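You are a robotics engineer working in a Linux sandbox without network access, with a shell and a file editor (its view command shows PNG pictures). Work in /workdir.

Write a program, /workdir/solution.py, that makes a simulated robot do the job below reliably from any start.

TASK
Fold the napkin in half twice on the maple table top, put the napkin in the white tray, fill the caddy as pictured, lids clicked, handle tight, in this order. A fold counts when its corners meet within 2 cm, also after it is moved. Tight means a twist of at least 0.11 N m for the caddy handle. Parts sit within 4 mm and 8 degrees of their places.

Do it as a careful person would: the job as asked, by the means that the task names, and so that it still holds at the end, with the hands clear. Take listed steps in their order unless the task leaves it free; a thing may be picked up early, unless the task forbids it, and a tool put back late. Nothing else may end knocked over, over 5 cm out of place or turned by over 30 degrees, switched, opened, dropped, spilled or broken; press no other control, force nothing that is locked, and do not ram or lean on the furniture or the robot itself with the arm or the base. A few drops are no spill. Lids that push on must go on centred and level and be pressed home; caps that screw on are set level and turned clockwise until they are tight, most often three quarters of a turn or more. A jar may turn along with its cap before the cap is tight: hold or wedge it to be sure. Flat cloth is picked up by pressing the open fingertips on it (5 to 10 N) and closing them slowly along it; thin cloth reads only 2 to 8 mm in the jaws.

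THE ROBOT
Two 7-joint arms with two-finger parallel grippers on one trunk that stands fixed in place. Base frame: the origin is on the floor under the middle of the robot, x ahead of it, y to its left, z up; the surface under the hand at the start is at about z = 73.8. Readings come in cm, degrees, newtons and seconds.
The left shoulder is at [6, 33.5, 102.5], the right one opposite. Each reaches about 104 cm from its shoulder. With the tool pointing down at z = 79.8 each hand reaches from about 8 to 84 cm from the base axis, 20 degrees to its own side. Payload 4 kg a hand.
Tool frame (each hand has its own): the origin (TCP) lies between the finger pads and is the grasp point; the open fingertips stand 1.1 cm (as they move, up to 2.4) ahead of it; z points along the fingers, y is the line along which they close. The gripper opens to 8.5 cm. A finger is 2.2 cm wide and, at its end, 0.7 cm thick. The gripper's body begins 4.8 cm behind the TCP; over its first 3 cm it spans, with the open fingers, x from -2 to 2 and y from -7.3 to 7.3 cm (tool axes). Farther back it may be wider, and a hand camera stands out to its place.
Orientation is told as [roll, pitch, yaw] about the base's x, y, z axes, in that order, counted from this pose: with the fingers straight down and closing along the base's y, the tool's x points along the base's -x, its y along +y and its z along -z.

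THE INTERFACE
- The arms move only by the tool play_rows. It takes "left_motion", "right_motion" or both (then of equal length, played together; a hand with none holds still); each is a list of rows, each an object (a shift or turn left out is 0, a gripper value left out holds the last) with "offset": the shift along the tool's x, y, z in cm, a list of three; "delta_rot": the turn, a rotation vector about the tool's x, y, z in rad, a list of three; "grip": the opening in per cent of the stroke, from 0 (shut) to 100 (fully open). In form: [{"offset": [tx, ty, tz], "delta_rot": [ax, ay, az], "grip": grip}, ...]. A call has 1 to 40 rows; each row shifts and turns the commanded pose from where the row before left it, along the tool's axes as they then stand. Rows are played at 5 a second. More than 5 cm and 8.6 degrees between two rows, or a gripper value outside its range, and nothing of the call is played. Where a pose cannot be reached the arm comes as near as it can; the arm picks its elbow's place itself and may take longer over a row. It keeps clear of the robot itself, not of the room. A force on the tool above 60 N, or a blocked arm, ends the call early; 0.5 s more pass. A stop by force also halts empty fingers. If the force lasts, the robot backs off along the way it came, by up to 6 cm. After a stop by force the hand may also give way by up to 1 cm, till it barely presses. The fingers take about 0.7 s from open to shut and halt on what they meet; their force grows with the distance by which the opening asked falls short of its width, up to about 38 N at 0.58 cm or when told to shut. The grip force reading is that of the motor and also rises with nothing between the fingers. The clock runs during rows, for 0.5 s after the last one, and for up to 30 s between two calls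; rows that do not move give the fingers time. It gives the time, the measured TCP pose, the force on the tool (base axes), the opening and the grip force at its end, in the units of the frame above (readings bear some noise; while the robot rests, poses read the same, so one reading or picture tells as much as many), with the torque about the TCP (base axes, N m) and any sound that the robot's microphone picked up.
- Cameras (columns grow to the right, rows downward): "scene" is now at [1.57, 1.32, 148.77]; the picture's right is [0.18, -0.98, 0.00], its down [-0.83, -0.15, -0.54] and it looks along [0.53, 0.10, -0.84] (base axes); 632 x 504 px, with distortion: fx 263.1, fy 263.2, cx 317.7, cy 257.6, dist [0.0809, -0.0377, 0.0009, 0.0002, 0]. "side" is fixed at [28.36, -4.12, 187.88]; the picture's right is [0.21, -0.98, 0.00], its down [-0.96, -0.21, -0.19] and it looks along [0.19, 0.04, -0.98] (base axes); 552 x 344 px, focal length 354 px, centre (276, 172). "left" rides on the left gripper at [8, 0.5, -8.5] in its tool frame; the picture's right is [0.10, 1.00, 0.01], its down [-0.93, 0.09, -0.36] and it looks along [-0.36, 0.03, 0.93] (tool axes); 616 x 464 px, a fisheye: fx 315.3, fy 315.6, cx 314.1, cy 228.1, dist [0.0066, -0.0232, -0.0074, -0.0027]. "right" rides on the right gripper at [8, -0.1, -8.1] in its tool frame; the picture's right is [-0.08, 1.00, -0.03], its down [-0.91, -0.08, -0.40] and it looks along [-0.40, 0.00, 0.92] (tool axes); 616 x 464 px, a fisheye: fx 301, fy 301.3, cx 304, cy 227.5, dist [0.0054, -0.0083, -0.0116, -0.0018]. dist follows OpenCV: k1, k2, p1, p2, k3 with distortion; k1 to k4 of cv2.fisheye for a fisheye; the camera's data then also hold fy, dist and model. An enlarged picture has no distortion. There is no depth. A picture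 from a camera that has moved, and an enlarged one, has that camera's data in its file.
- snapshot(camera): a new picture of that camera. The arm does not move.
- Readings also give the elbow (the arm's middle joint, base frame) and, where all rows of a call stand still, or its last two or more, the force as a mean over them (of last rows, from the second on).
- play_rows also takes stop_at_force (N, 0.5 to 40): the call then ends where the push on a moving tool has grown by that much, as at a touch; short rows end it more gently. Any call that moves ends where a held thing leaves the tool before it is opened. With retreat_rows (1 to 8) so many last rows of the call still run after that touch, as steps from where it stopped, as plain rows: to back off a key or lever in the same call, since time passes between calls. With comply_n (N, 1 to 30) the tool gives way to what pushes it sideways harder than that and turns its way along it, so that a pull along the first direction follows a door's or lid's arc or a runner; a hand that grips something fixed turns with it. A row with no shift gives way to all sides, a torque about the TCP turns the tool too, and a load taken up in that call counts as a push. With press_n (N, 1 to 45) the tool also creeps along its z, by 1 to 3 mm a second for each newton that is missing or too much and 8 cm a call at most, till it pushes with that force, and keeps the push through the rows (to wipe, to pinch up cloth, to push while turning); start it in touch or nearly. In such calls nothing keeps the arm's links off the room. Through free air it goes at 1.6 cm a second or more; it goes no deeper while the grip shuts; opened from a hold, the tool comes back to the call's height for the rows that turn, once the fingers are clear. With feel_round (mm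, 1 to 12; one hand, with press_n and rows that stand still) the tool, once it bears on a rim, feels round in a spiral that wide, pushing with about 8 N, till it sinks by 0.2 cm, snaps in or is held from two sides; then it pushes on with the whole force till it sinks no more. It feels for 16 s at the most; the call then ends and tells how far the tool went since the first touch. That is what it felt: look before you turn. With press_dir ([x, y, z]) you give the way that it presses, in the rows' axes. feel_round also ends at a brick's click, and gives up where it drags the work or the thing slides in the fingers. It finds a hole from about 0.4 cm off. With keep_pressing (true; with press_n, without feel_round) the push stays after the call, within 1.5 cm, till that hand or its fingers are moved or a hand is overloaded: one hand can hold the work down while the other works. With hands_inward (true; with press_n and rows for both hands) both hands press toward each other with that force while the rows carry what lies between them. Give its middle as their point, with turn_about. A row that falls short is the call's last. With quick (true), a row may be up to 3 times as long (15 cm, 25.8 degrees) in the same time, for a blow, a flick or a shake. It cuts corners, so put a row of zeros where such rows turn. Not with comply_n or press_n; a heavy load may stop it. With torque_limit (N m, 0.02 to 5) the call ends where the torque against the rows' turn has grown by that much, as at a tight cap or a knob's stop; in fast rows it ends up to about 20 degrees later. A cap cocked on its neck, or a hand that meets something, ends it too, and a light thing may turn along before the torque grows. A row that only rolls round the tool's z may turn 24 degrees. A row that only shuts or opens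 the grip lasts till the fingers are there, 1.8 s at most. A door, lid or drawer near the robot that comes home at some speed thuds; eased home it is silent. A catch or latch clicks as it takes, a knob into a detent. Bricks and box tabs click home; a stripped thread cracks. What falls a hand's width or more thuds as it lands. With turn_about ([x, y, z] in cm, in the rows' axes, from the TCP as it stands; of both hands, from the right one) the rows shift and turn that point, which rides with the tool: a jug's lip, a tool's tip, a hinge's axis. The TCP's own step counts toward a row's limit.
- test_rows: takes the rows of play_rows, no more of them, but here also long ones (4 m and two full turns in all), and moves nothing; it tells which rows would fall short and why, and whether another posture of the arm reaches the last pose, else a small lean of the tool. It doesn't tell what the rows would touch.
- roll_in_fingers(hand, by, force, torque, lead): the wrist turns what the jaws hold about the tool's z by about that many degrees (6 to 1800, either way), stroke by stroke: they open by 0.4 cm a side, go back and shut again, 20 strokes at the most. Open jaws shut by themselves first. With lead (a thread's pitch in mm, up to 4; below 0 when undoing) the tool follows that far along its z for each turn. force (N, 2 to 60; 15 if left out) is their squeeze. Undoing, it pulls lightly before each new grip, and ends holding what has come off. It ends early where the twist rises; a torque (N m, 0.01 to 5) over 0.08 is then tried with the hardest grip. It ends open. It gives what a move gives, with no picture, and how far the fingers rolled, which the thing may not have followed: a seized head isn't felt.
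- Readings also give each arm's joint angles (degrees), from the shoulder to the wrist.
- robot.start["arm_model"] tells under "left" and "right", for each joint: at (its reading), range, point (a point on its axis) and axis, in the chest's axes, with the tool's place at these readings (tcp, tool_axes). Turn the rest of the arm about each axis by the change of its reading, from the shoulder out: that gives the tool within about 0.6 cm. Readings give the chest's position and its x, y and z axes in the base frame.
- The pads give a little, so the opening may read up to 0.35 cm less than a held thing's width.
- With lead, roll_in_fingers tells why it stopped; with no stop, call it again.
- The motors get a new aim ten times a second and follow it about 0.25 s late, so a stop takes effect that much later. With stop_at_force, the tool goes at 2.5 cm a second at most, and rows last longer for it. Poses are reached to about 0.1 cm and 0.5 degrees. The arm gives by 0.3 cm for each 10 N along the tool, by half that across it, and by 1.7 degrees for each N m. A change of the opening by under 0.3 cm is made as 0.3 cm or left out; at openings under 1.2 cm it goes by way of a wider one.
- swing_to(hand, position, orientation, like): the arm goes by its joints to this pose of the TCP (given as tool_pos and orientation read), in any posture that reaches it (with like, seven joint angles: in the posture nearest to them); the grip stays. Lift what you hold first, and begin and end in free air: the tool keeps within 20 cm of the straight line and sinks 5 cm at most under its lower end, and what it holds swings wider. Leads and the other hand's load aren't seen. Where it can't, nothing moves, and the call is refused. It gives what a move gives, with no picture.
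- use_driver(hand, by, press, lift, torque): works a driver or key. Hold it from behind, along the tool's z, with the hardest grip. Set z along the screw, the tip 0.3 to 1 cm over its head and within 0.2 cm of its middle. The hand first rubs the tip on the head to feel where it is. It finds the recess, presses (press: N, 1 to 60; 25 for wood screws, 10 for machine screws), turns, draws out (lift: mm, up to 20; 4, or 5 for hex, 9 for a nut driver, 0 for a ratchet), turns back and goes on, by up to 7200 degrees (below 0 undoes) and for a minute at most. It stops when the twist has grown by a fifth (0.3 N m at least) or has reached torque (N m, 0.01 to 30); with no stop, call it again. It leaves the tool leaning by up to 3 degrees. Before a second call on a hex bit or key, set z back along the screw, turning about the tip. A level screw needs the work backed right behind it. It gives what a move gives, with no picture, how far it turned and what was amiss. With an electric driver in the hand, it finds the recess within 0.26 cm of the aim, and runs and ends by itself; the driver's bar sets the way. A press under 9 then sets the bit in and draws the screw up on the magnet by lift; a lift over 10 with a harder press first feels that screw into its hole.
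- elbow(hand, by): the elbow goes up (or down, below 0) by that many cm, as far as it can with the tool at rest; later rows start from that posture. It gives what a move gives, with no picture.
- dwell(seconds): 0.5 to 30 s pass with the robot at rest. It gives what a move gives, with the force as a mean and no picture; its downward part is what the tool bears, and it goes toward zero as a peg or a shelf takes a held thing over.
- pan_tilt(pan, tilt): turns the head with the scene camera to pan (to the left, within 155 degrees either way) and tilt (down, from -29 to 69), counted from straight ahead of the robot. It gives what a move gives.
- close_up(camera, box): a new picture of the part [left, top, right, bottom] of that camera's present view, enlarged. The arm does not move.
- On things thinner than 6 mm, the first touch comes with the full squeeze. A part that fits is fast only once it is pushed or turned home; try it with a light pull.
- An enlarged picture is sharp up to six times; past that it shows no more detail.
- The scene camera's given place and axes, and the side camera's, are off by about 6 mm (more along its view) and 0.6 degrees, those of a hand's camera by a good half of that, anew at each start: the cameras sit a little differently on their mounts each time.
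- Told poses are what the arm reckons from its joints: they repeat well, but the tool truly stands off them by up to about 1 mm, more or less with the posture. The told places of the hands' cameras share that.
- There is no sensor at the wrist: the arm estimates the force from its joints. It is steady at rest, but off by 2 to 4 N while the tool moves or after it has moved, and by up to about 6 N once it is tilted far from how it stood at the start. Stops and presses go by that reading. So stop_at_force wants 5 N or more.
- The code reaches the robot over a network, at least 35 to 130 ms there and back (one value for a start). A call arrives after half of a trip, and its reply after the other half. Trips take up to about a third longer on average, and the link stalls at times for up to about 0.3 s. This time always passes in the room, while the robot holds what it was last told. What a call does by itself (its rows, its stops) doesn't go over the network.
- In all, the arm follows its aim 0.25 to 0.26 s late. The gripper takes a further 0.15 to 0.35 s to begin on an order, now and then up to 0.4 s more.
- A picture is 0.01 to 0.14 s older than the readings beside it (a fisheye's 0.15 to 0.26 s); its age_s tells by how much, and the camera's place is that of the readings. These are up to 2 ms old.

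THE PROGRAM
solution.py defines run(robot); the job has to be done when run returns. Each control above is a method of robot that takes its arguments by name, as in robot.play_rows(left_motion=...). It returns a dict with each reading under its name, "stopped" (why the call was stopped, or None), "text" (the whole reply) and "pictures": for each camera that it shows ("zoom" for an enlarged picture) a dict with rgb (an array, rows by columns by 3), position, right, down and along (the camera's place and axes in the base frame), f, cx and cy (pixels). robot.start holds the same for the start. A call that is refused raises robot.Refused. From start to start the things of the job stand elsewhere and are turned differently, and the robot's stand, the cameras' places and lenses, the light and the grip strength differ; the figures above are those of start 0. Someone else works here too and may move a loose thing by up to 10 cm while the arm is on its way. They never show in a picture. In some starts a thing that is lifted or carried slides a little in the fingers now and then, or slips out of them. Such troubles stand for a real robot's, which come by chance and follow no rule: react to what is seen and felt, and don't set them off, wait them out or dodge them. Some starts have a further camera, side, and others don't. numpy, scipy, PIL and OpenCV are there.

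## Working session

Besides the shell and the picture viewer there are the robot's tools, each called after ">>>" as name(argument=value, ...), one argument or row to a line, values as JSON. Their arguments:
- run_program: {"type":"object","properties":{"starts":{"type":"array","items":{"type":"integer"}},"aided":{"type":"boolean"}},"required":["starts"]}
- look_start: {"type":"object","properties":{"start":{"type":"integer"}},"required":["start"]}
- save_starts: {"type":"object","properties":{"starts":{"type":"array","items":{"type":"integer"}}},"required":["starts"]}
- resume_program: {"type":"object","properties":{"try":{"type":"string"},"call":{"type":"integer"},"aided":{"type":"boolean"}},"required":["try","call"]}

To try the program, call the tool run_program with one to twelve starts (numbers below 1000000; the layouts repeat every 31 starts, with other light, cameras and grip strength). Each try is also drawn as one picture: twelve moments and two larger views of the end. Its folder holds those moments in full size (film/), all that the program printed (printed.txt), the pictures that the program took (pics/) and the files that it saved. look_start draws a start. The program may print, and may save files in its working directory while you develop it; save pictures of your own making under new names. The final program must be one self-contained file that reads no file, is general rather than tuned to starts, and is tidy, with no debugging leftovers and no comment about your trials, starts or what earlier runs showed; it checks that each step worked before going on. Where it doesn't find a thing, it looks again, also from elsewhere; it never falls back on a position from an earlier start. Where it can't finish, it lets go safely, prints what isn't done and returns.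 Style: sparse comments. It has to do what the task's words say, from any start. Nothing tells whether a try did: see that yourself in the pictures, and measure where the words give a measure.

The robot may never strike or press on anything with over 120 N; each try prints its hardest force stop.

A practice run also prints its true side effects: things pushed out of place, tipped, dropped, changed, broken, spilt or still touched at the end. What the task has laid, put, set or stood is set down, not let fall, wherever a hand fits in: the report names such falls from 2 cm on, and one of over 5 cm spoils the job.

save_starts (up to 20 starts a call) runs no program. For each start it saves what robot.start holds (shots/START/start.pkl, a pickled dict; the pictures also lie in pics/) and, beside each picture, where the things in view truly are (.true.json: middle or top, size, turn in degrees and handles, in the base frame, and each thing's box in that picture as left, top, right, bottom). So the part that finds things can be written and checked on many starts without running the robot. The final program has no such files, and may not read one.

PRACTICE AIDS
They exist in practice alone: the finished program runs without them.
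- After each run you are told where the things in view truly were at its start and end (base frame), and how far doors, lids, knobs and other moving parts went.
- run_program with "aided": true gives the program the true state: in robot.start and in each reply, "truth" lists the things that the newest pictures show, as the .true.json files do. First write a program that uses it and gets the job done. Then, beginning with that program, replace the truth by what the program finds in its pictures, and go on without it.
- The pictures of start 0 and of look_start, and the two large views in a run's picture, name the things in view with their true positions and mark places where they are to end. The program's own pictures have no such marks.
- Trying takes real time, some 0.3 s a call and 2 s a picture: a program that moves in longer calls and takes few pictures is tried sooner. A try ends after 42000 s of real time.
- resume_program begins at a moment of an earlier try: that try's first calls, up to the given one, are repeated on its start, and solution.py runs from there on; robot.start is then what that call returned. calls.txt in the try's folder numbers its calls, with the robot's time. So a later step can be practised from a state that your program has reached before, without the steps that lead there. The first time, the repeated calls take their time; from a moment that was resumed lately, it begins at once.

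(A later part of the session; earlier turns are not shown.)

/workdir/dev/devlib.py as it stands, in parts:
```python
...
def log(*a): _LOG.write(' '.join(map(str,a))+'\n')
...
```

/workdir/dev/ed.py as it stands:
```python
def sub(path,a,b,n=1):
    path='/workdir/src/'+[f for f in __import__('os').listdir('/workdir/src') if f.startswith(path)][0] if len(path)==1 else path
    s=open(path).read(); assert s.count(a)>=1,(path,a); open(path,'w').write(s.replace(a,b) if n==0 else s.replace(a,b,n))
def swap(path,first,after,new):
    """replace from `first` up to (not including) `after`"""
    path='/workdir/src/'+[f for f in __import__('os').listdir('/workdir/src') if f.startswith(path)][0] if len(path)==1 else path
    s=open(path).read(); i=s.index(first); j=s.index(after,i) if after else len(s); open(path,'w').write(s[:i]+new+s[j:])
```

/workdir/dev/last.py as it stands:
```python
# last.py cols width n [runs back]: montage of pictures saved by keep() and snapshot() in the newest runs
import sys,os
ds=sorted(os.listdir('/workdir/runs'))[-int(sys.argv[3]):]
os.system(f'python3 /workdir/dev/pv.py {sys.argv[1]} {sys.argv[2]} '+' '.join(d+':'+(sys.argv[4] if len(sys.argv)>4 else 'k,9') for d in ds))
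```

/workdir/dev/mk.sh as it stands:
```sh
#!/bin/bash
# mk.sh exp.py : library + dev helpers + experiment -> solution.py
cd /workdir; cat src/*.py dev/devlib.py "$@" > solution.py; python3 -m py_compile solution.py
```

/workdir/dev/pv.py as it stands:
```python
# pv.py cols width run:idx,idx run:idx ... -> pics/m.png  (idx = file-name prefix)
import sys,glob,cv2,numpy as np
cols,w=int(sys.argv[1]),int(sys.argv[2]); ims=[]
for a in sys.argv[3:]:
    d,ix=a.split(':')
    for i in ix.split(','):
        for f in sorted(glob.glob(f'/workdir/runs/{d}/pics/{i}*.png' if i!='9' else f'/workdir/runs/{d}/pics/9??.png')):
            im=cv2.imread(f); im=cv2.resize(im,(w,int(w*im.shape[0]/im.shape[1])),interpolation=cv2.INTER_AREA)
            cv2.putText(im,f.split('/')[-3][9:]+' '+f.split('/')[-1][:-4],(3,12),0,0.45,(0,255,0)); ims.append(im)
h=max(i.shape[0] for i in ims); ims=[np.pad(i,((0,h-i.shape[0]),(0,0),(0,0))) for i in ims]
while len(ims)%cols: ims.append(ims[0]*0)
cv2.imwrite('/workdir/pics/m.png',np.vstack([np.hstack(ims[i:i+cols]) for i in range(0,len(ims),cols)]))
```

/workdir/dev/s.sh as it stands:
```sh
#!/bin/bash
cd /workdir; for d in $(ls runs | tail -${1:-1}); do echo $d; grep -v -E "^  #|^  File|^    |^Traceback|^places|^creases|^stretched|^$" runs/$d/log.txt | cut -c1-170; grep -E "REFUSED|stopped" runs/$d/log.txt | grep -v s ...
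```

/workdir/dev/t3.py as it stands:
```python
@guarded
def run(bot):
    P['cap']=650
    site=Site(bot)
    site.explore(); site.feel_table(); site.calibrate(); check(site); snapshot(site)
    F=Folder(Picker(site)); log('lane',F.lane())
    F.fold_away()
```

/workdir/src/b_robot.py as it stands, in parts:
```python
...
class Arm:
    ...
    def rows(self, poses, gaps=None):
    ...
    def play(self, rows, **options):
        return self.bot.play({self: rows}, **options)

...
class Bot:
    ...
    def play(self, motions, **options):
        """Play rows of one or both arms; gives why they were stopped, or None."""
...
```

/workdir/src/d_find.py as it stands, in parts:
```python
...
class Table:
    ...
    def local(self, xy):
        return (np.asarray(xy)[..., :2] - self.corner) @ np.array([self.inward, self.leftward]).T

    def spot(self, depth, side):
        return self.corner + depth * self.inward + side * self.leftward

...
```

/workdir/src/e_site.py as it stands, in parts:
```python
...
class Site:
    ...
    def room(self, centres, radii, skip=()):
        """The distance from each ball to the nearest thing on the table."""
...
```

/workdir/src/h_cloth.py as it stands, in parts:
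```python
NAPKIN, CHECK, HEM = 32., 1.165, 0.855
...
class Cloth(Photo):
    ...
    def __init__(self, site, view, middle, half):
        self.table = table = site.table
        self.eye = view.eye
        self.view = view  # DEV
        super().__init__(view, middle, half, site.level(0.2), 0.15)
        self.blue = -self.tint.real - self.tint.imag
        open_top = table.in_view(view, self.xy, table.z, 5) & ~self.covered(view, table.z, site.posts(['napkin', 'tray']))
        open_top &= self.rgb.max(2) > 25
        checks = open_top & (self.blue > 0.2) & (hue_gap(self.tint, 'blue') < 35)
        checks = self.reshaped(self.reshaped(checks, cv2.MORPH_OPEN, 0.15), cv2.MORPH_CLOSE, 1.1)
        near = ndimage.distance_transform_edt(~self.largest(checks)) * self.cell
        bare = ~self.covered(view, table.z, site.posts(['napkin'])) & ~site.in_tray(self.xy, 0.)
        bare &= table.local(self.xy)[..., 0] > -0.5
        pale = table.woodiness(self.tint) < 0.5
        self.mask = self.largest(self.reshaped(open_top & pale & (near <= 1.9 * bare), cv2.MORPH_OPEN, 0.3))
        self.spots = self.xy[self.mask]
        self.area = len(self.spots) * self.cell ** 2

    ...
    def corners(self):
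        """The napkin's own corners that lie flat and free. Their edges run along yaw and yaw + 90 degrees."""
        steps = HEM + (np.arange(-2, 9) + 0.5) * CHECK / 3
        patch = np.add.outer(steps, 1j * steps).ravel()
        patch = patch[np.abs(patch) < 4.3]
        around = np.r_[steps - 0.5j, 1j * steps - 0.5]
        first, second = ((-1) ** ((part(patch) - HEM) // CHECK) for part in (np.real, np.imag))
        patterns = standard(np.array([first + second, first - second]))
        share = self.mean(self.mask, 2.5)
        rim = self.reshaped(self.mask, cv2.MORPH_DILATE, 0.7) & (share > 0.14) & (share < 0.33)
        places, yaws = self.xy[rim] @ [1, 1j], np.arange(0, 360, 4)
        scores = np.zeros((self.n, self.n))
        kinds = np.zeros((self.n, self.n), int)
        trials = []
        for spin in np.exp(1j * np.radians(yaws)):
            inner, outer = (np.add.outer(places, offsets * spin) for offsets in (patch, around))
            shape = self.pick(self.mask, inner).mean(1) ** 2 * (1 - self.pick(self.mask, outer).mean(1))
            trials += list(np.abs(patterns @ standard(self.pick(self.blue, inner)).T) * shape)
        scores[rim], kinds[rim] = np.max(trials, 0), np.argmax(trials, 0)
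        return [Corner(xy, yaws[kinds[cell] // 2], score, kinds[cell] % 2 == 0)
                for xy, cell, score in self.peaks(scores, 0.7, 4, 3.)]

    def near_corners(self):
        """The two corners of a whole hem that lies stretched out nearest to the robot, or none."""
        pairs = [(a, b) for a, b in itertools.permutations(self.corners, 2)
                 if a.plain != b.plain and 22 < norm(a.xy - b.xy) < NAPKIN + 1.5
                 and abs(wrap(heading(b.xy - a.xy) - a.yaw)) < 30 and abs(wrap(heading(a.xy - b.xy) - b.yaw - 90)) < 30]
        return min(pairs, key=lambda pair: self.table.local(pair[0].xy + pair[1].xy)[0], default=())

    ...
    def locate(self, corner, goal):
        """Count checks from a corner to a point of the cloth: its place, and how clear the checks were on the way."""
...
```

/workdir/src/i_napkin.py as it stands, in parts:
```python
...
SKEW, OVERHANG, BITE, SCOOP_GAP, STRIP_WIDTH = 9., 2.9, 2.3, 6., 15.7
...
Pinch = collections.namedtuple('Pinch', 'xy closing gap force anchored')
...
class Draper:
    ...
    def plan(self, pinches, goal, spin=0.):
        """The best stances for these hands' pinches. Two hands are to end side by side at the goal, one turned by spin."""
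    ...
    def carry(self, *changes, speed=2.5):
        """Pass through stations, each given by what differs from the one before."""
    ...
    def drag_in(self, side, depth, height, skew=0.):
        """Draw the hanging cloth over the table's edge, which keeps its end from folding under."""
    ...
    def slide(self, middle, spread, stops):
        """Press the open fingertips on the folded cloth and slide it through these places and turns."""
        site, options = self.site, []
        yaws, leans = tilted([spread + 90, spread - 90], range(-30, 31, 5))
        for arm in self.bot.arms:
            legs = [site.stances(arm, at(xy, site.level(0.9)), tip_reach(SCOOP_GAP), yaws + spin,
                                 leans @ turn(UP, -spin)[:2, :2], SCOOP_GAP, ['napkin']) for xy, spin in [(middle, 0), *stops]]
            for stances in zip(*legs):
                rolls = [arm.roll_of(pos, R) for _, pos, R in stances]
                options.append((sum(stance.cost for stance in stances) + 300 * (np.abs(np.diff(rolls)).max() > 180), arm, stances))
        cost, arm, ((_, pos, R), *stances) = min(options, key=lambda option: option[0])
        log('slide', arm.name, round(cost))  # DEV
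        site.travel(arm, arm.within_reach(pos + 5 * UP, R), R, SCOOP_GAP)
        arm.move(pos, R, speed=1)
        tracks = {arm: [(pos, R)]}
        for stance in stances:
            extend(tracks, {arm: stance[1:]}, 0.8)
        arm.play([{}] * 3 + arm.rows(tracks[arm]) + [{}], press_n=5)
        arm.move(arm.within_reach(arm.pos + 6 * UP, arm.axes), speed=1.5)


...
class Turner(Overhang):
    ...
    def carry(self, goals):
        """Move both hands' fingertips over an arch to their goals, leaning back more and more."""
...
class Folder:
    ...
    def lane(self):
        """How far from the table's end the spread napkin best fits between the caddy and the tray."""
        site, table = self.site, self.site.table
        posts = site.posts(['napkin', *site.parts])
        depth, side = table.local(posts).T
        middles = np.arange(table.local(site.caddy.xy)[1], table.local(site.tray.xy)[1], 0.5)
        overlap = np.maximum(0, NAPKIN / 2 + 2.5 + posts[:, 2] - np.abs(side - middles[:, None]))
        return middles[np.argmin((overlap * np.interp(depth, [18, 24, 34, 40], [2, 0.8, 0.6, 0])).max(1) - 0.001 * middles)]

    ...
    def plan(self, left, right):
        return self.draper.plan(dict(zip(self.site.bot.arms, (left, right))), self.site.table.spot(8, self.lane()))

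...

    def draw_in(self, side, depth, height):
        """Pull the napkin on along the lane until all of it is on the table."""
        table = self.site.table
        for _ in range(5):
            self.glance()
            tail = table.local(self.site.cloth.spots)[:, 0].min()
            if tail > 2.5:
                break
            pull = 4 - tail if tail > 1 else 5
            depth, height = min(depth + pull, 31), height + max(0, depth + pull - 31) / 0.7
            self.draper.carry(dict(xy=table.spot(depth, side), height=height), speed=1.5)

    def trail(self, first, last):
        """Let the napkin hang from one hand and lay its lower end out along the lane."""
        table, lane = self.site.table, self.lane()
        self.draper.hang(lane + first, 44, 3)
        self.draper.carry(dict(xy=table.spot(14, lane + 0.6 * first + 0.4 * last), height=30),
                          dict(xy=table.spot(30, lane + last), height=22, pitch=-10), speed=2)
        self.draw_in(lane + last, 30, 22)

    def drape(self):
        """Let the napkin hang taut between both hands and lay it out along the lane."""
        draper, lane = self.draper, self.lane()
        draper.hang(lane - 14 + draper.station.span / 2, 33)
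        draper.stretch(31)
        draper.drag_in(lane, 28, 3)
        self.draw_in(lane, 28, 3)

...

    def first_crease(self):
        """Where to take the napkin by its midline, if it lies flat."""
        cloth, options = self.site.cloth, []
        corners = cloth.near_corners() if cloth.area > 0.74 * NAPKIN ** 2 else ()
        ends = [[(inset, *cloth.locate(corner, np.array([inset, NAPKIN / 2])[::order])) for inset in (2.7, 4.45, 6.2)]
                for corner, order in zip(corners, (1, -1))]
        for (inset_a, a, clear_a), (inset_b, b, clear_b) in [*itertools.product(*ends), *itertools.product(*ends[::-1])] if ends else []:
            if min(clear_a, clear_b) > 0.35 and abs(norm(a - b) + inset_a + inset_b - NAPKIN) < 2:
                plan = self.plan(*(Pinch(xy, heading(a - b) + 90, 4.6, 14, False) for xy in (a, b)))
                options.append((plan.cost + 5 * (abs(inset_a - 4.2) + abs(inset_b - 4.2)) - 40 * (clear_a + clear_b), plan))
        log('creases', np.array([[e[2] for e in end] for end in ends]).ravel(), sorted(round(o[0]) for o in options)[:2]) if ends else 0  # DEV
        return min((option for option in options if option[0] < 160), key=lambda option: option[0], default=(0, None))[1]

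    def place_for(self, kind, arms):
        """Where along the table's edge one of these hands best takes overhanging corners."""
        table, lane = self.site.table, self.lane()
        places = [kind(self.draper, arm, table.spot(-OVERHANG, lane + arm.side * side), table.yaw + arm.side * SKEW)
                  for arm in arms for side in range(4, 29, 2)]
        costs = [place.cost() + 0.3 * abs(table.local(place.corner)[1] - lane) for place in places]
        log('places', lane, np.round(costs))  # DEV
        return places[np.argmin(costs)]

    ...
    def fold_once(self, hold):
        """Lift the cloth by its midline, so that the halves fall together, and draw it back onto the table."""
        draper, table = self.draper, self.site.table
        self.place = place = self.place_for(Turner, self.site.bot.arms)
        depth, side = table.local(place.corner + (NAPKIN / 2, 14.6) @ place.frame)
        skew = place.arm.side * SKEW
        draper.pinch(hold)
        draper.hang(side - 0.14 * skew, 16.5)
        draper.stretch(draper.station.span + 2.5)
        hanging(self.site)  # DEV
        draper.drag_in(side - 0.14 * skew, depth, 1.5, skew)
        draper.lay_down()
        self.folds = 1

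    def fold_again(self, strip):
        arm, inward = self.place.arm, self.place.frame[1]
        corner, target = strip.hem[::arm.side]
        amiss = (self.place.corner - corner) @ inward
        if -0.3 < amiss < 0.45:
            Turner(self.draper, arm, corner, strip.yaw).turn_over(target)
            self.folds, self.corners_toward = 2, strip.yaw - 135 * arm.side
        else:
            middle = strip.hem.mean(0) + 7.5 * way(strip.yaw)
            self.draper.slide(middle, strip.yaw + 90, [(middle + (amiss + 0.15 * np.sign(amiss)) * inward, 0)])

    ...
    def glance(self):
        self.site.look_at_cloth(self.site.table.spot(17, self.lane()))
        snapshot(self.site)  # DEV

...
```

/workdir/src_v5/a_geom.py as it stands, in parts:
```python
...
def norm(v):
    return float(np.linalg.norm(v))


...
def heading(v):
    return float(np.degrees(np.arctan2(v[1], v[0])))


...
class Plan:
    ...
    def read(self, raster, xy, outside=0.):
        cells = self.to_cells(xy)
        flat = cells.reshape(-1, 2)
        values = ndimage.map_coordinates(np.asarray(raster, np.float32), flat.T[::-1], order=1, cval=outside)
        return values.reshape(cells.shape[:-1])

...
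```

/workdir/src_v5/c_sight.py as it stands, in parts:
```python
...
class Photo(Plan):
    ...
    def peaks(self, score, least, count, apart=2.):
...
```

```bash
cd /workdir && cat > /tmp/e.py <<'EOF'
exec(open('dev/ed.py').read())
sub('h',"        bare &= table.local(self.xy)[..., 0] > -0.5\n","        bare &= (table.local(self.xy)[..., 0] > -0.3) | (self.rgb.max(2) > 0.75 * np.median(self.rgb.max(2)[near < 1]))\n")
sub('i',"arm.play([{}] * 3 + arm.rows(tracks[arm]) + [{}], press_n=5)","arm.play([{}] * 7 + arm.rows(tracks[arm]) + [{}] * 2, press_n=5)")
sub('i',"if -0.3 < amiss < 0.45:","if -0.35 < amiss < 0.45:")
sub('i',"amiss = (self.place.corner - corner) @ inward","amiss = -OVERHANG - self.site.table.local(corner)[0]")
sub('i',"(NAPKIN / 2, 14.6)","(NAPKIN / 2, 14.4)")
sub('i','''        return middles[np.argmin((overlap * np.interp(depth, [18, 24, 34, 40], [2, 0.8, 0.6, 0])).max(1) - 0.001 * middles)]''',
'''        weights = np.interp(depth, [8, 11, 18.5, 22, 32, 38], [2, 7, 7, 1, 0.6, 0])
        return middles[np.argmin((overlap * weights).max(1) - 0.001 * middles)]''')
swap('i','    def draw_in(self','    def trail(self','''    def draw_in(self, side, depth, height):
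        """Pull the napkin along the lane onto the table. An open one stays at the very edge, where it has the most room."""
        table, goal = self.site.table, -1.2 if len(self.draper.held) == 2 else 3.5
        for _ in range(7):
            self.glance()
            tail = table.local(self.site.cloth.spots)[:, 0].min()
            if self.site.cloth.area < 0.65 * NAPKIN ** 2 or tail > -2.2 and not self.midlines():
                goal = 3.5
            if tail > goal - 1:
                break
            depth += goal - tail
            depth, height = min(depth, 31), height + max(0, depth - 31) / 0.7
            self.draper.carry(dict(xy=table.spot(depth, side), height=height), speed=1.5)

''')
sub('i','''        draper.drag_in(lane, 28, 3)
        self.draw_in(lane, 28, 3)''','''        draper.drag_in(lane, 23, 3)
        self.draw_in(lane, 23, 3)''')
swap('i','    def first_crease(self','    def place_for(self','''    def midlines(self):
        """Pairs of points near the ends of the napkin's midline, each with a cost; none unless it lies flat."""
        cloth = self.site.cloth
        corners = cloth.near_corners() if cloth.area > 0.74 * NAPKIN ** 2 else ()
        if not corners:
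            return []
        ends = [[(inset, *cloth.locate(corner, np.array([inset, NAPKIN / 2])[::order])) for inset in (2.7, 4.45, 6.2)]
                for corner, order in zip(corners, (1, -1))]
        return [(5 * (abs(inset_a - 4.2) + abs(inset_b - 4.2)) - 40 * (clear_a + clear_b), a, b)
                for (inset_a, a, clear_a), (inset_b, b, clear_b) in itertools.product(*ends)
                if min(clear_a, clear_b) > 0.35 and abs(norm(a - b) + inset_a + inset_b - NAPKIN) < 2]

    def first_crease(self):
        options = []
        for cost, *ends in self.midlines():
            pinches = [Pinch(xy - 0.13 * self.site.table.inward, heading(ends[0] - ends[1]) + 90, 4.6, 14, False) for xy in ends]
            options += [(cost + plan.cost, plan) for plan in (self.plan(*pinches), self.plan(*pinches[::-1]))]
        log('creases', sorted(round(o[0]) for o in options)[:2]) if options else 0  # DEV
        return min((option for option in options if option[0] < 160), key=lambda option: option[0], default=(0, None))[1]

''')
sub('h',"for xy, cell, score in self.peaks(scores, 0.7, 4, 3.)]","for xy, cell, score in self.peaks(scores, 0.7, 4, 3.) if self.table.local(xy)[0] > -2.5]")
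EOF
python3 /tmp/e.py && sed -i 's/=650/=500/' dev/t3.py && dev/mk.sh dev/t3.py
```

```text
(no output)
```

>>> run_program(
  starts=[14,17],
  aided=true,
)

```text
start 14: the program ran to its end; ended at 369 s after 209 calls; force stops 0; side effects: none; picture: runs/080_start14/film.png
truly, at the start (base frame, cm): napkin middle [66.9, -11.5, 75.4], its own corners [[63.3, 0.6, 73.9], [60.5, -7.8, 73.6], [77.6, -22.3, 73.1], [62.7, -8.1, 75.9]], 23% lying open; maple table top top [85.1, 27.9, 73.1], turned -97.0 degrees; tray top [80.6, 12.8, 73.5], turned -103.0 degrees; sprinkle caddy middle [72.2, -33.7, 74.9], turned -34.0 degrees; pink sprinkle shaker middle [71.6, -48.4, 76.1], turned 104.0 degrees; blue sprinkle shaker middle [57.8, -39.7, 76.1], turned 136.0 degrees; yellow sprinkle shaker middle [60.1, -14.9, 76.1], turned -113.0 degrees; purple sprinkle shaker middle [77.6, -47.3, 76.1], turned -99.0 degrees; pink shaker lid middle [49.5, -18.4, 73.8], turned -92.0 degrees; blue shaker lid middle [46.3, -45.8, 73.8], turned -87.0 degrees; yellow shaker lid middle [53.9, -48.9, 73.8], turned -75.0 degrees; purple shaker lid middle [45.6, -33.1, 73.8], turned -54.0 degrees; caddy handle middle [62.3, -47.5, 74.5], turned -121.0 degrees; white tray middle [80.6, 12.8, 74.1], turned -103.0 degrees
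truly, at the end (base frame, cm): napkin middle [81.4, 11.9, 73.7], its own corners [[91.1, 16.1, 73.8], [91.1, 16.9, 73.8], [91.1, 17.2, 73.7], [91.0, 16.1, 73.5]], 27% lying open; maple table top top [85.1, 27.9, 73.1], turned -97.0 degrees; tray top [80.6, 12.8, 73.5], turned -103.0 degrees; sprinkle caddy middle [72.2, -33.7, 74.9], turned -34.0 degrees; pink sprinkle shaker middle [71.6, -48.4, 76.1], turned 104.0 degrees; blue sprinkle shaker middle [57.8, -39.7, 76.1], turned 136.0 degrees; yellow sprinkle shaker middle [50.4, -39.2, 76.1], turned -133.0 degrees; purple sprinkle shaker middle [77.6, -47.3, 76.1], turned -99.0 degrees; pink shaker lid middle [53.2, -32.5, 73.8], turned -52.0 degrees; blue shaker lid middle [46.3, -45.8, 73.8], turned -87.0 degrees; yellow shaker lid middle [53.9, -48.9, 73.8], turned -75.0 degrees; purple shaker lid middle [45.6, -33.1, 73.8], turned -54.0 degrees; caddy handle middle [62.3, -47.5, 74.5], turned -121.0 degrees; pink pack middle [66.0, 51.3, 74.1], turned -95.0 degrees

start 17: the program ran to its end; ended at 288 s after 121 calls; force stops 0; side effects: ws napkin is still touched; picture: runs/080_start17/film.png
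truly, at the start (base frame, cm): napkin middle [57.1, 2.0, 76.0], its own corners [[47.2, 8.8, 75.3], [51.8, 3.3, 74.3], [69.9, -3.5, 74.9], [53.5, 3.7, 75.6]], 24% lying open; maple table top top [67.6, 37.4, 74.3], turned -90.0 degrees; tray top [53.9, 24.6, 74.7], turned -81.0 degrees; sprinkle caddy middle [62.5, -21.9, 76.1], turned 179.0 degrees; pink sprinkle shaker middle [43.7, -6.3, 77.3], turned -77.0 degrees; blue sprinkle shaker middle [50.3, -26.5, 77.3], turned -151.0 degrees; yellow sprinkle shaker middle [36.4, -38.7, 77.3], turned -73.0 degrees; purple sprinkle shaker middle [47.3, -12.1, 77.3], turned -29.0 degrees; pink shaker lid middle [44.8, -36.2, 75.0], turned -97.0 degrees; blue shaker lid middle [55.1, -37.4, 75.0], turned -106.0 degrees; yellow shaker lid middle [61.0, -34.9, 75.0], turned -29.0 degrees; purple shaker lid middle [43.2, -25.1, 75.0], turned -111.0 degrees; caddy handle middle [70.9, -40.4, 75.7], turned 50.0 degrees; white tray middle [53.9, 24.6, 75.3], turned -81.0 degrees
truly, at the end (base frame, cm): napkin middle [28.3, -16.7, 110.1], its own corners [[26.6, -10.0, 113.9], [34.7, -14.3, 98.2], [25.9, -19.4, 105.8], [26.1, -14.2, 110.5]], 9% lying open; maple table top top [67.6, 37.4, 74.3], turned -90.0 degrees; tray top [53.9, 24.6, 74.7], turned -81.0 degrees; sprinkle caddy middle [62.5, -21.9, 76.1], turned 179.0 degrees; pink sprinkle shaker middle [68.6, -33.4, 77.3], turned -147.0 degrees; blue sprinkle shaker middle [50.3, -26.5, 77.3], turned -151.0 degrees; yellow sprinkle shaker middle [36.4, -38.7, 77.3], turned -73.0 degrees; purple sprinkle shaker middle [49.5, -40.2, 77.3], turned -58.0 degrees; pink shaker lid middle [44.8, -36.2, 75.0], turned -97.0 degrees; blue shaker lid middle [55.1, -37.4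, 75.0], turned -106.0 degrees; yellow shaker lid middle [61.0, -34.9, 75.0], turned -29.0 degrees; purple shaker lid middle [39.6, -30.2, 75.0], turned -121.0 degrees; caddy handle middle [70.9, -40.4, 75.7], turned 50.0 degrees
truly, parts that move: pink pretzel box left front ear turns from 90 (shut) to 0 (open) degrees: -0 at the start, -0 to -0 on the way, -0 at the end
```

```bash
cd /workdir && dev/s.sh 2 && python3 dev/last.py 8 240 2 9
```

```text
080_start14
calib [ 0.49  0.73  0.71 -0.75  0.19 -0.6  -0.14  0.07  0.54  0.05  0.27  0.28] rms 0.1882063477479214 [12, 10, 5, 10, 9]
CHECK z 0.02 9 [0.42 0.06 0.07 0.03 0.04 0.05 0.03 0.05 0.05]
NAP 0 call 23 0.23
lane 41.51073003409558
strays {'yellow shaker': 0, 'pink lid': 0}
strays {'pink lid': 0}
take -53 (4.7, 14, True)
pinched 1 [('right', [29.8, 35.0], 0.6)]
NAP 1 call 53 0.3
NAP 2 call 55 0.31
take -36 (4.7, 14, True)
pinched 21 [('left', [6.3, 44.4], 0.56)]
NAP 3 call 66 0.42
NAP 4 call 68 0.42
take -63 (4.7, 14, True)
pinched 0 [('right', [6.1, 41.9], 0.69)]
NAP 5 call 84 0.77
NAP 6 call 86 0.8
NAP 7 call 100 0.8
pinched 25 [('left', [15.9, 52.6], 0.6), ('right', [15.4, 31.0], 0.2)]
HANG 1.8,15.5,-14.6 0.6,14.9,-14.6 -0.5,-16.4,-14.6 1.3,-14.6,-14.2
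NAP 8 call 132 0.51 -2.0,62.2,-0.7 -2.3,60.9,-0.7 2.6,29.4,0.2 2.7,31.2,-0.0 near [1.4 1.4 1.8 1.8] spread 33.1
packet [[-2.9, 61.9], [2.4, 29.3]] [ 33.11  17.08 559.33]
pull 1.2
NAP 9 call 143 0.47 -1.0,62.3,2.6 -1.4,61.5,2.1 2.7,30.5,0.3 2.6,32.1,-0.0 near [1.1 1.1 1.6 1.6] spread 32.1
arc 13 [[-20.0, 18.0], [-31.0, -8.0]]
  over 2.8,32.8,4.2 2.5,33.0,3.0 2.7,30.5,0.3 2.6,32.1,-0.0 g 0.2 0.32 call 145
NAP 10 call 158 0.26 1.7,30.8,0.3 1.9,30.9,0.2 2.3,30.6,0.2 2.4,32.1,-0.0 near [0.2 0.2 0.6 1.3] spread 1.5
packet [[-0.1, 46.8], [1.8, 30.4]] [ 16.5   16.82 274.54]
slide right 3
NAP 11 call 172 0.27 -2.8,45.2,-0.1 -3.2,44.6,-0.4 -3.5,44.0,-0.4 -1.8,44.2,-0.7 near [0.7 0.7 0.7 1.5] spread 1.7
packet [[-4.0, 44.9], [0.7, 28.4]] [ 17.18  17.28 286.29]
slide left 2
NAP 12 call 186 0.27 -2.0,46.0,0.2 -2.5,45.5,0.1 -2.8,45.0,0.1 -1.3,45.0,-0.0 near [0.6 0.6 0.6 1.3] spread 1.5
packet [[-2.9, 45.9], [0.1, 28.9]] [ 17.27  17.02 285.34]
  taken -1.8,45.9,2.3 -2.1,45.5,2.0 -2.5,44.9,1.7 -1.1,44.8,1.3 g 0.28 5.96 call 193
track 132 [[-1.0, 45.0], [12.0, 64.0], [38.0, 74.0]] [ -68. -105.]
NAP 13 call 209 0.27 41.9,72.8,0.7 41.8,73.6,0.7 41.8,73.9,0.6 41.8,72.8,0.4 near [0.3 0.3 0.3 0.3] spread 1.1
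packet [[26.7, 77.5], [24.7, 61.9]] [ 15.74  16.56 241.4 ]
 t368.4 
080_start17
calib [ 0.09 -0.22  0.4   0.01 -0.63  0.18 -0.21  0.43 -0.02 -0.11 -0.02  0.14] rms 0.12748455142901977 [12, 12, 7, 12, 10]
CHECK z 0.01 9 [0.02 0.02 0.11 0.07 0.1  0.11 0.12 0.1  0.07]
NAP 0 call 23 0.24
lane 40.97507747444628
strays {'purple shaker': 1, 'pink shaker': 1, 'purple lid': 0}
strays {'purple shaker': 1, 'pink shaker': 1}
strays {'purple shaker': 0}
take -68 (4.7, 14, True)
pinched 4 [('right', [34.8, 40.2], 0.51)]
NAP 1 call 64 0.21
take 48 (5.4, 14, False)
pinched 1 [('left', [15.6, 44.1], 0.68)]
carried [('right', 0.5, 2), ('left', 1.9, 3)]
NAP 2 call 76 0.24
take -32 (4.7, 14, True)
pinched 5 [('right', [8.8, 47.4], 0.0)]
NAP 3 call 92 0.22
take 10 (4.7, 17, True)
pinched 31 [('right', [12.5, 48.4], 0.15)]
slipped ['right']
NAP 4 call 113 0.1
take 121 (5.4, 14, False)
pinched 18 [('right', [38.0, 41.5], 0.15)]
Refused: row 1 steps farther than a row can; nothing moved
  #79 stopped in row 4 (right hand): the arm was blocked (hand on the other arm); the commanded pose is now th
  #120 stopped in row 29 (left hand): the arm was blocked (hand on the other arm); the commanded pose is now t
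  #121 play_rows REFUSED row 1 steps farther than a row can; nothing moved
    stopped = self.call('stopped']
 t288.2 
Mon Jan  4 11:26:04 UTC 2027
```

View /workdir/pics/m.png

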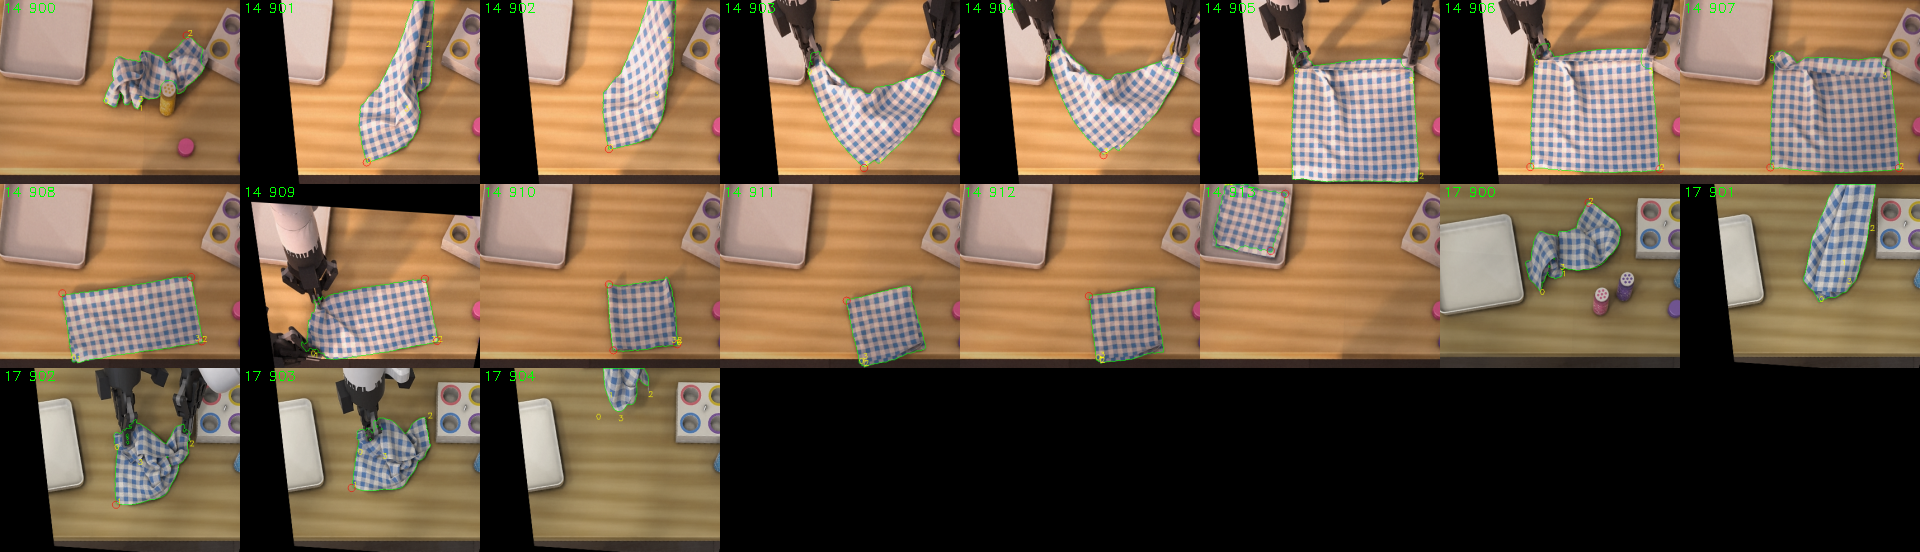

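```bash
cd /workdir; python3 dev/tips.py 080_start17 56 122 | cut -c1-130; python3 dev/pv.py 3 430 080_start17:901,902,903
```

```text
tray [20.9 70.9] 9.5
56 R 17.2,6.0,9.2 yaw-179 lean0,0 g4.71 
take -68 (4.7, 14, True)
57 R 34.8,40.2,9.1 yaw-31 lean0,0 g4.71 
58 R 34.7,40.2,5.9 yaw-31 lean0,0 g4.71 
59 R 34.8,40.2,0.5 yaw-31 lean0,0 g4.71 
60 R 33.9,38.7,0.1 yaw-31 lean0,0 g0.51 
pinched 4 [('right', [34.8, 40.2], 0.51)]
61 R 33.7,38.3,3.0 yaw-31 lean0,0 g0.21 
62 R 2.9,44.9,44.9 yaw-121 lean2,0 g0.21 
63 R 30.1,34.0,22.0 yaw-121 lean-7,0 g0.21 
NAP 1 call 64 0.21
take 48 (5.4, 14, False)
65 R 28.0,35.4,22.2 yaw-121 lean-9,0 g0.21 
66 L 15.6,44.1,9.0 yaw163 lean0,0 g5.43 
67 L 15.6,44.1,6.1 yaw163 lean0,0 g5.43 
68 L 15.7,44.2,0.5 yaw163 lean0,0 g5.43 
69 L 15.9,43.8,0.3 yaw163 lean0,0 g0.68 
pinched 1 [('left', [15.6, 44.1], 0.68)]
70 L 15.8,44.0,3.0 yaw163 lean0,0 g0.61 R 27.8,35.5,25.8 yaw-121 lean0,0 g0.21 
71 L -5.3,41.9,33.1 yaw107 lean0,1 g0.4 R -4.4,27.3,34.8 yaw-123 lean0,1 g0.21 
72 L -5.5,42.3,33.1 yaw107 lean0,2 g0.4 STOP
stretched 14.4 -> 15.0 pull 5.2 1
73 L -5.4,41.9,33.0 yaw107 lean0,2 g0.4 
74 L -5.4,48.6,4.3 yaw107 lean0,2 g0.4 R -4.5,34.1,5.8 yaw-122 lean0,1 g0.21 
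75 L 21.9,48.3,1.4 yaw107 lean-24,0 g0.4 R 23.2,33.9,3.4 yaw-121 lean-28,0 g0.21 
carried [('right', 0.5, 2), ('left', 1.9, 3)]
NAP 2 call 76 0.24
77 R 23.2,33.9,3.4 yaw-121 lean-28,0 g3.19 
78 R 22.6,33.4,4.2 yaw-122 lean-30,-2 g3.19 
79 R 21.4,32.4,8.0 yaw-124 lean-35,-5 g3.19 STOP
80 R -1.2,-11.5,30.2 yaw136 lean0,0 g3.19 
81 R -1.2,-11.5,30.2 yaw136 lean0,0 g3.19 
82 R -1.4,-11.4,31.7 yaw135 lean0,0 g3.19 
take -32 (4.7, 14, True)
83 L 21.2,47.5,4.9 yaw108 lean0,-1 g0.36 
84 R 8.8,47.4,9.0 yaw-177 lean5,0 g4.67 
85 R 8.8,47.3,6.1 yaw-177 lean4,0 g4.67 
86 R 9.1,47.8,1.6 yaw-177 lean7,0 g4.67 
87 R 9.1,46.2,1.7 yaw-175 lean7,-1 g0.0 
pinched 5 [('right', [8.8, 47.4], 0.0)]
88 R 9.1,46.2,1.8 yaw-175 lean7,-1 g3.0 
89 R 8.9,45.8,3.0 yaw-175 lean6,-1 g3.0 
90 R 9.1,44.8,10.7 yaw-177 lean5,0 g3.0 
91 R -1.3,-11.5,30.4 yaw136 lean0,0 g3.0 
NAP 3 call 92 0.22
take 10 (4.7, 17, True)
93 R 12.6,48.4,9.9 yaw174 lean44,-4 g4.67 
94 R 12.4,48.3,6.8 yaw174 lean44,-4 g4.67 
95 R 12.6,48.5,1.3 yaw174 lean44,-4 g4.67 
96 R 14.3,46.6,0.9 yaw174 lean46,-3 g0.15 
pinched 31 [('right', [12.5, 48.4], 0.15)]
97 L 21.1,47.5,8.0 yaw108 lean0,-1 g0.36 R 14.3,46.0,2.6 yaw174 lean45,-4 g0.15 
98 L -5.0,33.7,34.1 yaw108 lean0,0 g0.36 R -5.0,27.2,34.0 yaw-104 lean9,45 g0.15 
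99 L -5.1,45.5,34.4 yaw108 lean0,0 g0.36 
100 L -5.1,46.5,34.4 yaw108 lean0,0 g0.36 STOP
101 L -5.2,58.2,34.7 yaw108 lean0,0 g0.36 
stretched 6.7 -> 31.0 pull 0.7 2
102 L -5.0,56.9,11.0 yaw108 lean0,-1 g0.36 R -5.0,26.0,11.5 yaw165 lean-9,45 g0.0 
103 L -5.0,56.9,10.3 yaw108 lean0,-1 g0.36 R -5.0,26.1,11.5 yaw165 lean-9,45 g0.0 
slipped ['right']
104 R -5.0,26.1,11.6 yaw165 lean-9,45 g3.0 
105 R -4.9,26.0,13.6 yaw165 lean-9,45 g3.0 
106 R -4.9,26.1,21.6 yaw165 lean-9,45 g3.0 
107 R -2.8,5.4,26.3 yaw148 lean-4,20 g3.0 
108 R -2.8,5.4,27.8 yaw148 lean-4,20 g3.0 
109 R -1.4,-11.5,31.7 yaw135 lean0,0 g3.0 
110 L -4.9,56.9,10.3 yaw108 lean0,-1 g0.36 
111 L 3.1,36.9,45.0 yaw108 lean7,0 g0.36 
112 L 30.1,48.0,22.0 yaw108 lean0,-1 g0.36 
NAP 4 call 113 0.1
take 121 (5.4, 14, False)
114 L 31.9,46.4,22.0 yaw108 lean3,0 g0.36 
115 R 37.9,41.5,9.4 yaw-94 lean1,19 g5.4 
116 R 38.0,41.5,6.3 yaw-94 lean1,19 g5.4 
117 R 38.0,41.6,0.9 yaw-95 lean1,19 g5.4 
118 R 38.1,42.3,0.4 yaw-95 lean1,20 g0.15 
pinched 18 [('right', [38.0, 41.5], 0.15)]
119 L 32.0,46.3,25.6 yaw108 lean7,0 g0.36 R 37.9,42.2,3.0 yaw-95 lean1,20 g0.15 
120 L -5.3,32.7,38.9 yaw107 lean4,-10 g0.36 R -5.7,27.1,31.5 yaw-151 lean13,8 g0.15 STOP
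Traceback (most recent call last):
  File "solution.py", line 2465, in run
    try: f(dev_bot(robot))
         ~^^^^^^^^^^^^^^^^
  File "solution.py", line 2523, in run
    F.fold_away()
    ~~~~~~~~~~~^^
  File "solution.py", line 2385, in fold_away
    self.start_over()
    ~~~~~~~~~~~~~~~^^
  File "solution.py", line 2359, in start_over
    self.open_up()
    ~~~~~~~~~~~~^^
  File "solution.py", line 2252, in open_up
    self.drape()
    ~~~~~~~~~~^^
  File "solution.py", line 2226, in drape
    draper.hang(lane - 14 + draper.station.span / 2, 33)
    ~~~~~~~~~~~^^^^^^^^^^^^^^^^^^^^^^^^^^^^^^^^^^^^^^^^^
  File "solution.py", line 1854, in hang
    self.carry(dict(height=max(low, length / 2), yaw=start.yaw + swung, tilt=0.7 * start.tilt),
    ~~~~~~~~~~^^^^^^^^^^^^^^^^^^^^^^^^^^^^^^^^^^^^^^^^^^^^^^^^^^^^^^^^^^^^^^^^^^^^^^^^^^^^^^^^^
  File "solution.py", line 1816, in carry
    self.follow(poses)
    ~~~~~~~~~~~^^^^^^^
  File "solution.py", line 1820, in follow
    if not self.bot.play({arm: arm.rows(track[1:] or track) for arm, track in poses.items()}):
           ~~~~~~~~~~~~~^^^^^^^^^^^^^^^^^^^^^^^^^^^^^^^^^^^^^^^^^^^^^^^^^^^^^^^^^^^^^^^^^^^^^
  File "solution.py", line 322, in play
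    stopped = self.call('play_rows', **parts, **options)['stopped']
              ~~~~~~~~~^^^^^^^^^^^^^^^^^^^^^^^^^^^^^^^^^
  File "solution.py", line 311, in call
    reply = getattr(self.robot, control)(**arguments)
  File "solution.py", line 2419, in f
    try: o = getattr(s._r, name)(**kw)
             ~~~~~~~~~~~~~~~~~~~^^^^^^
Refused: row 1 steps farther than a row can; nothing moved
```

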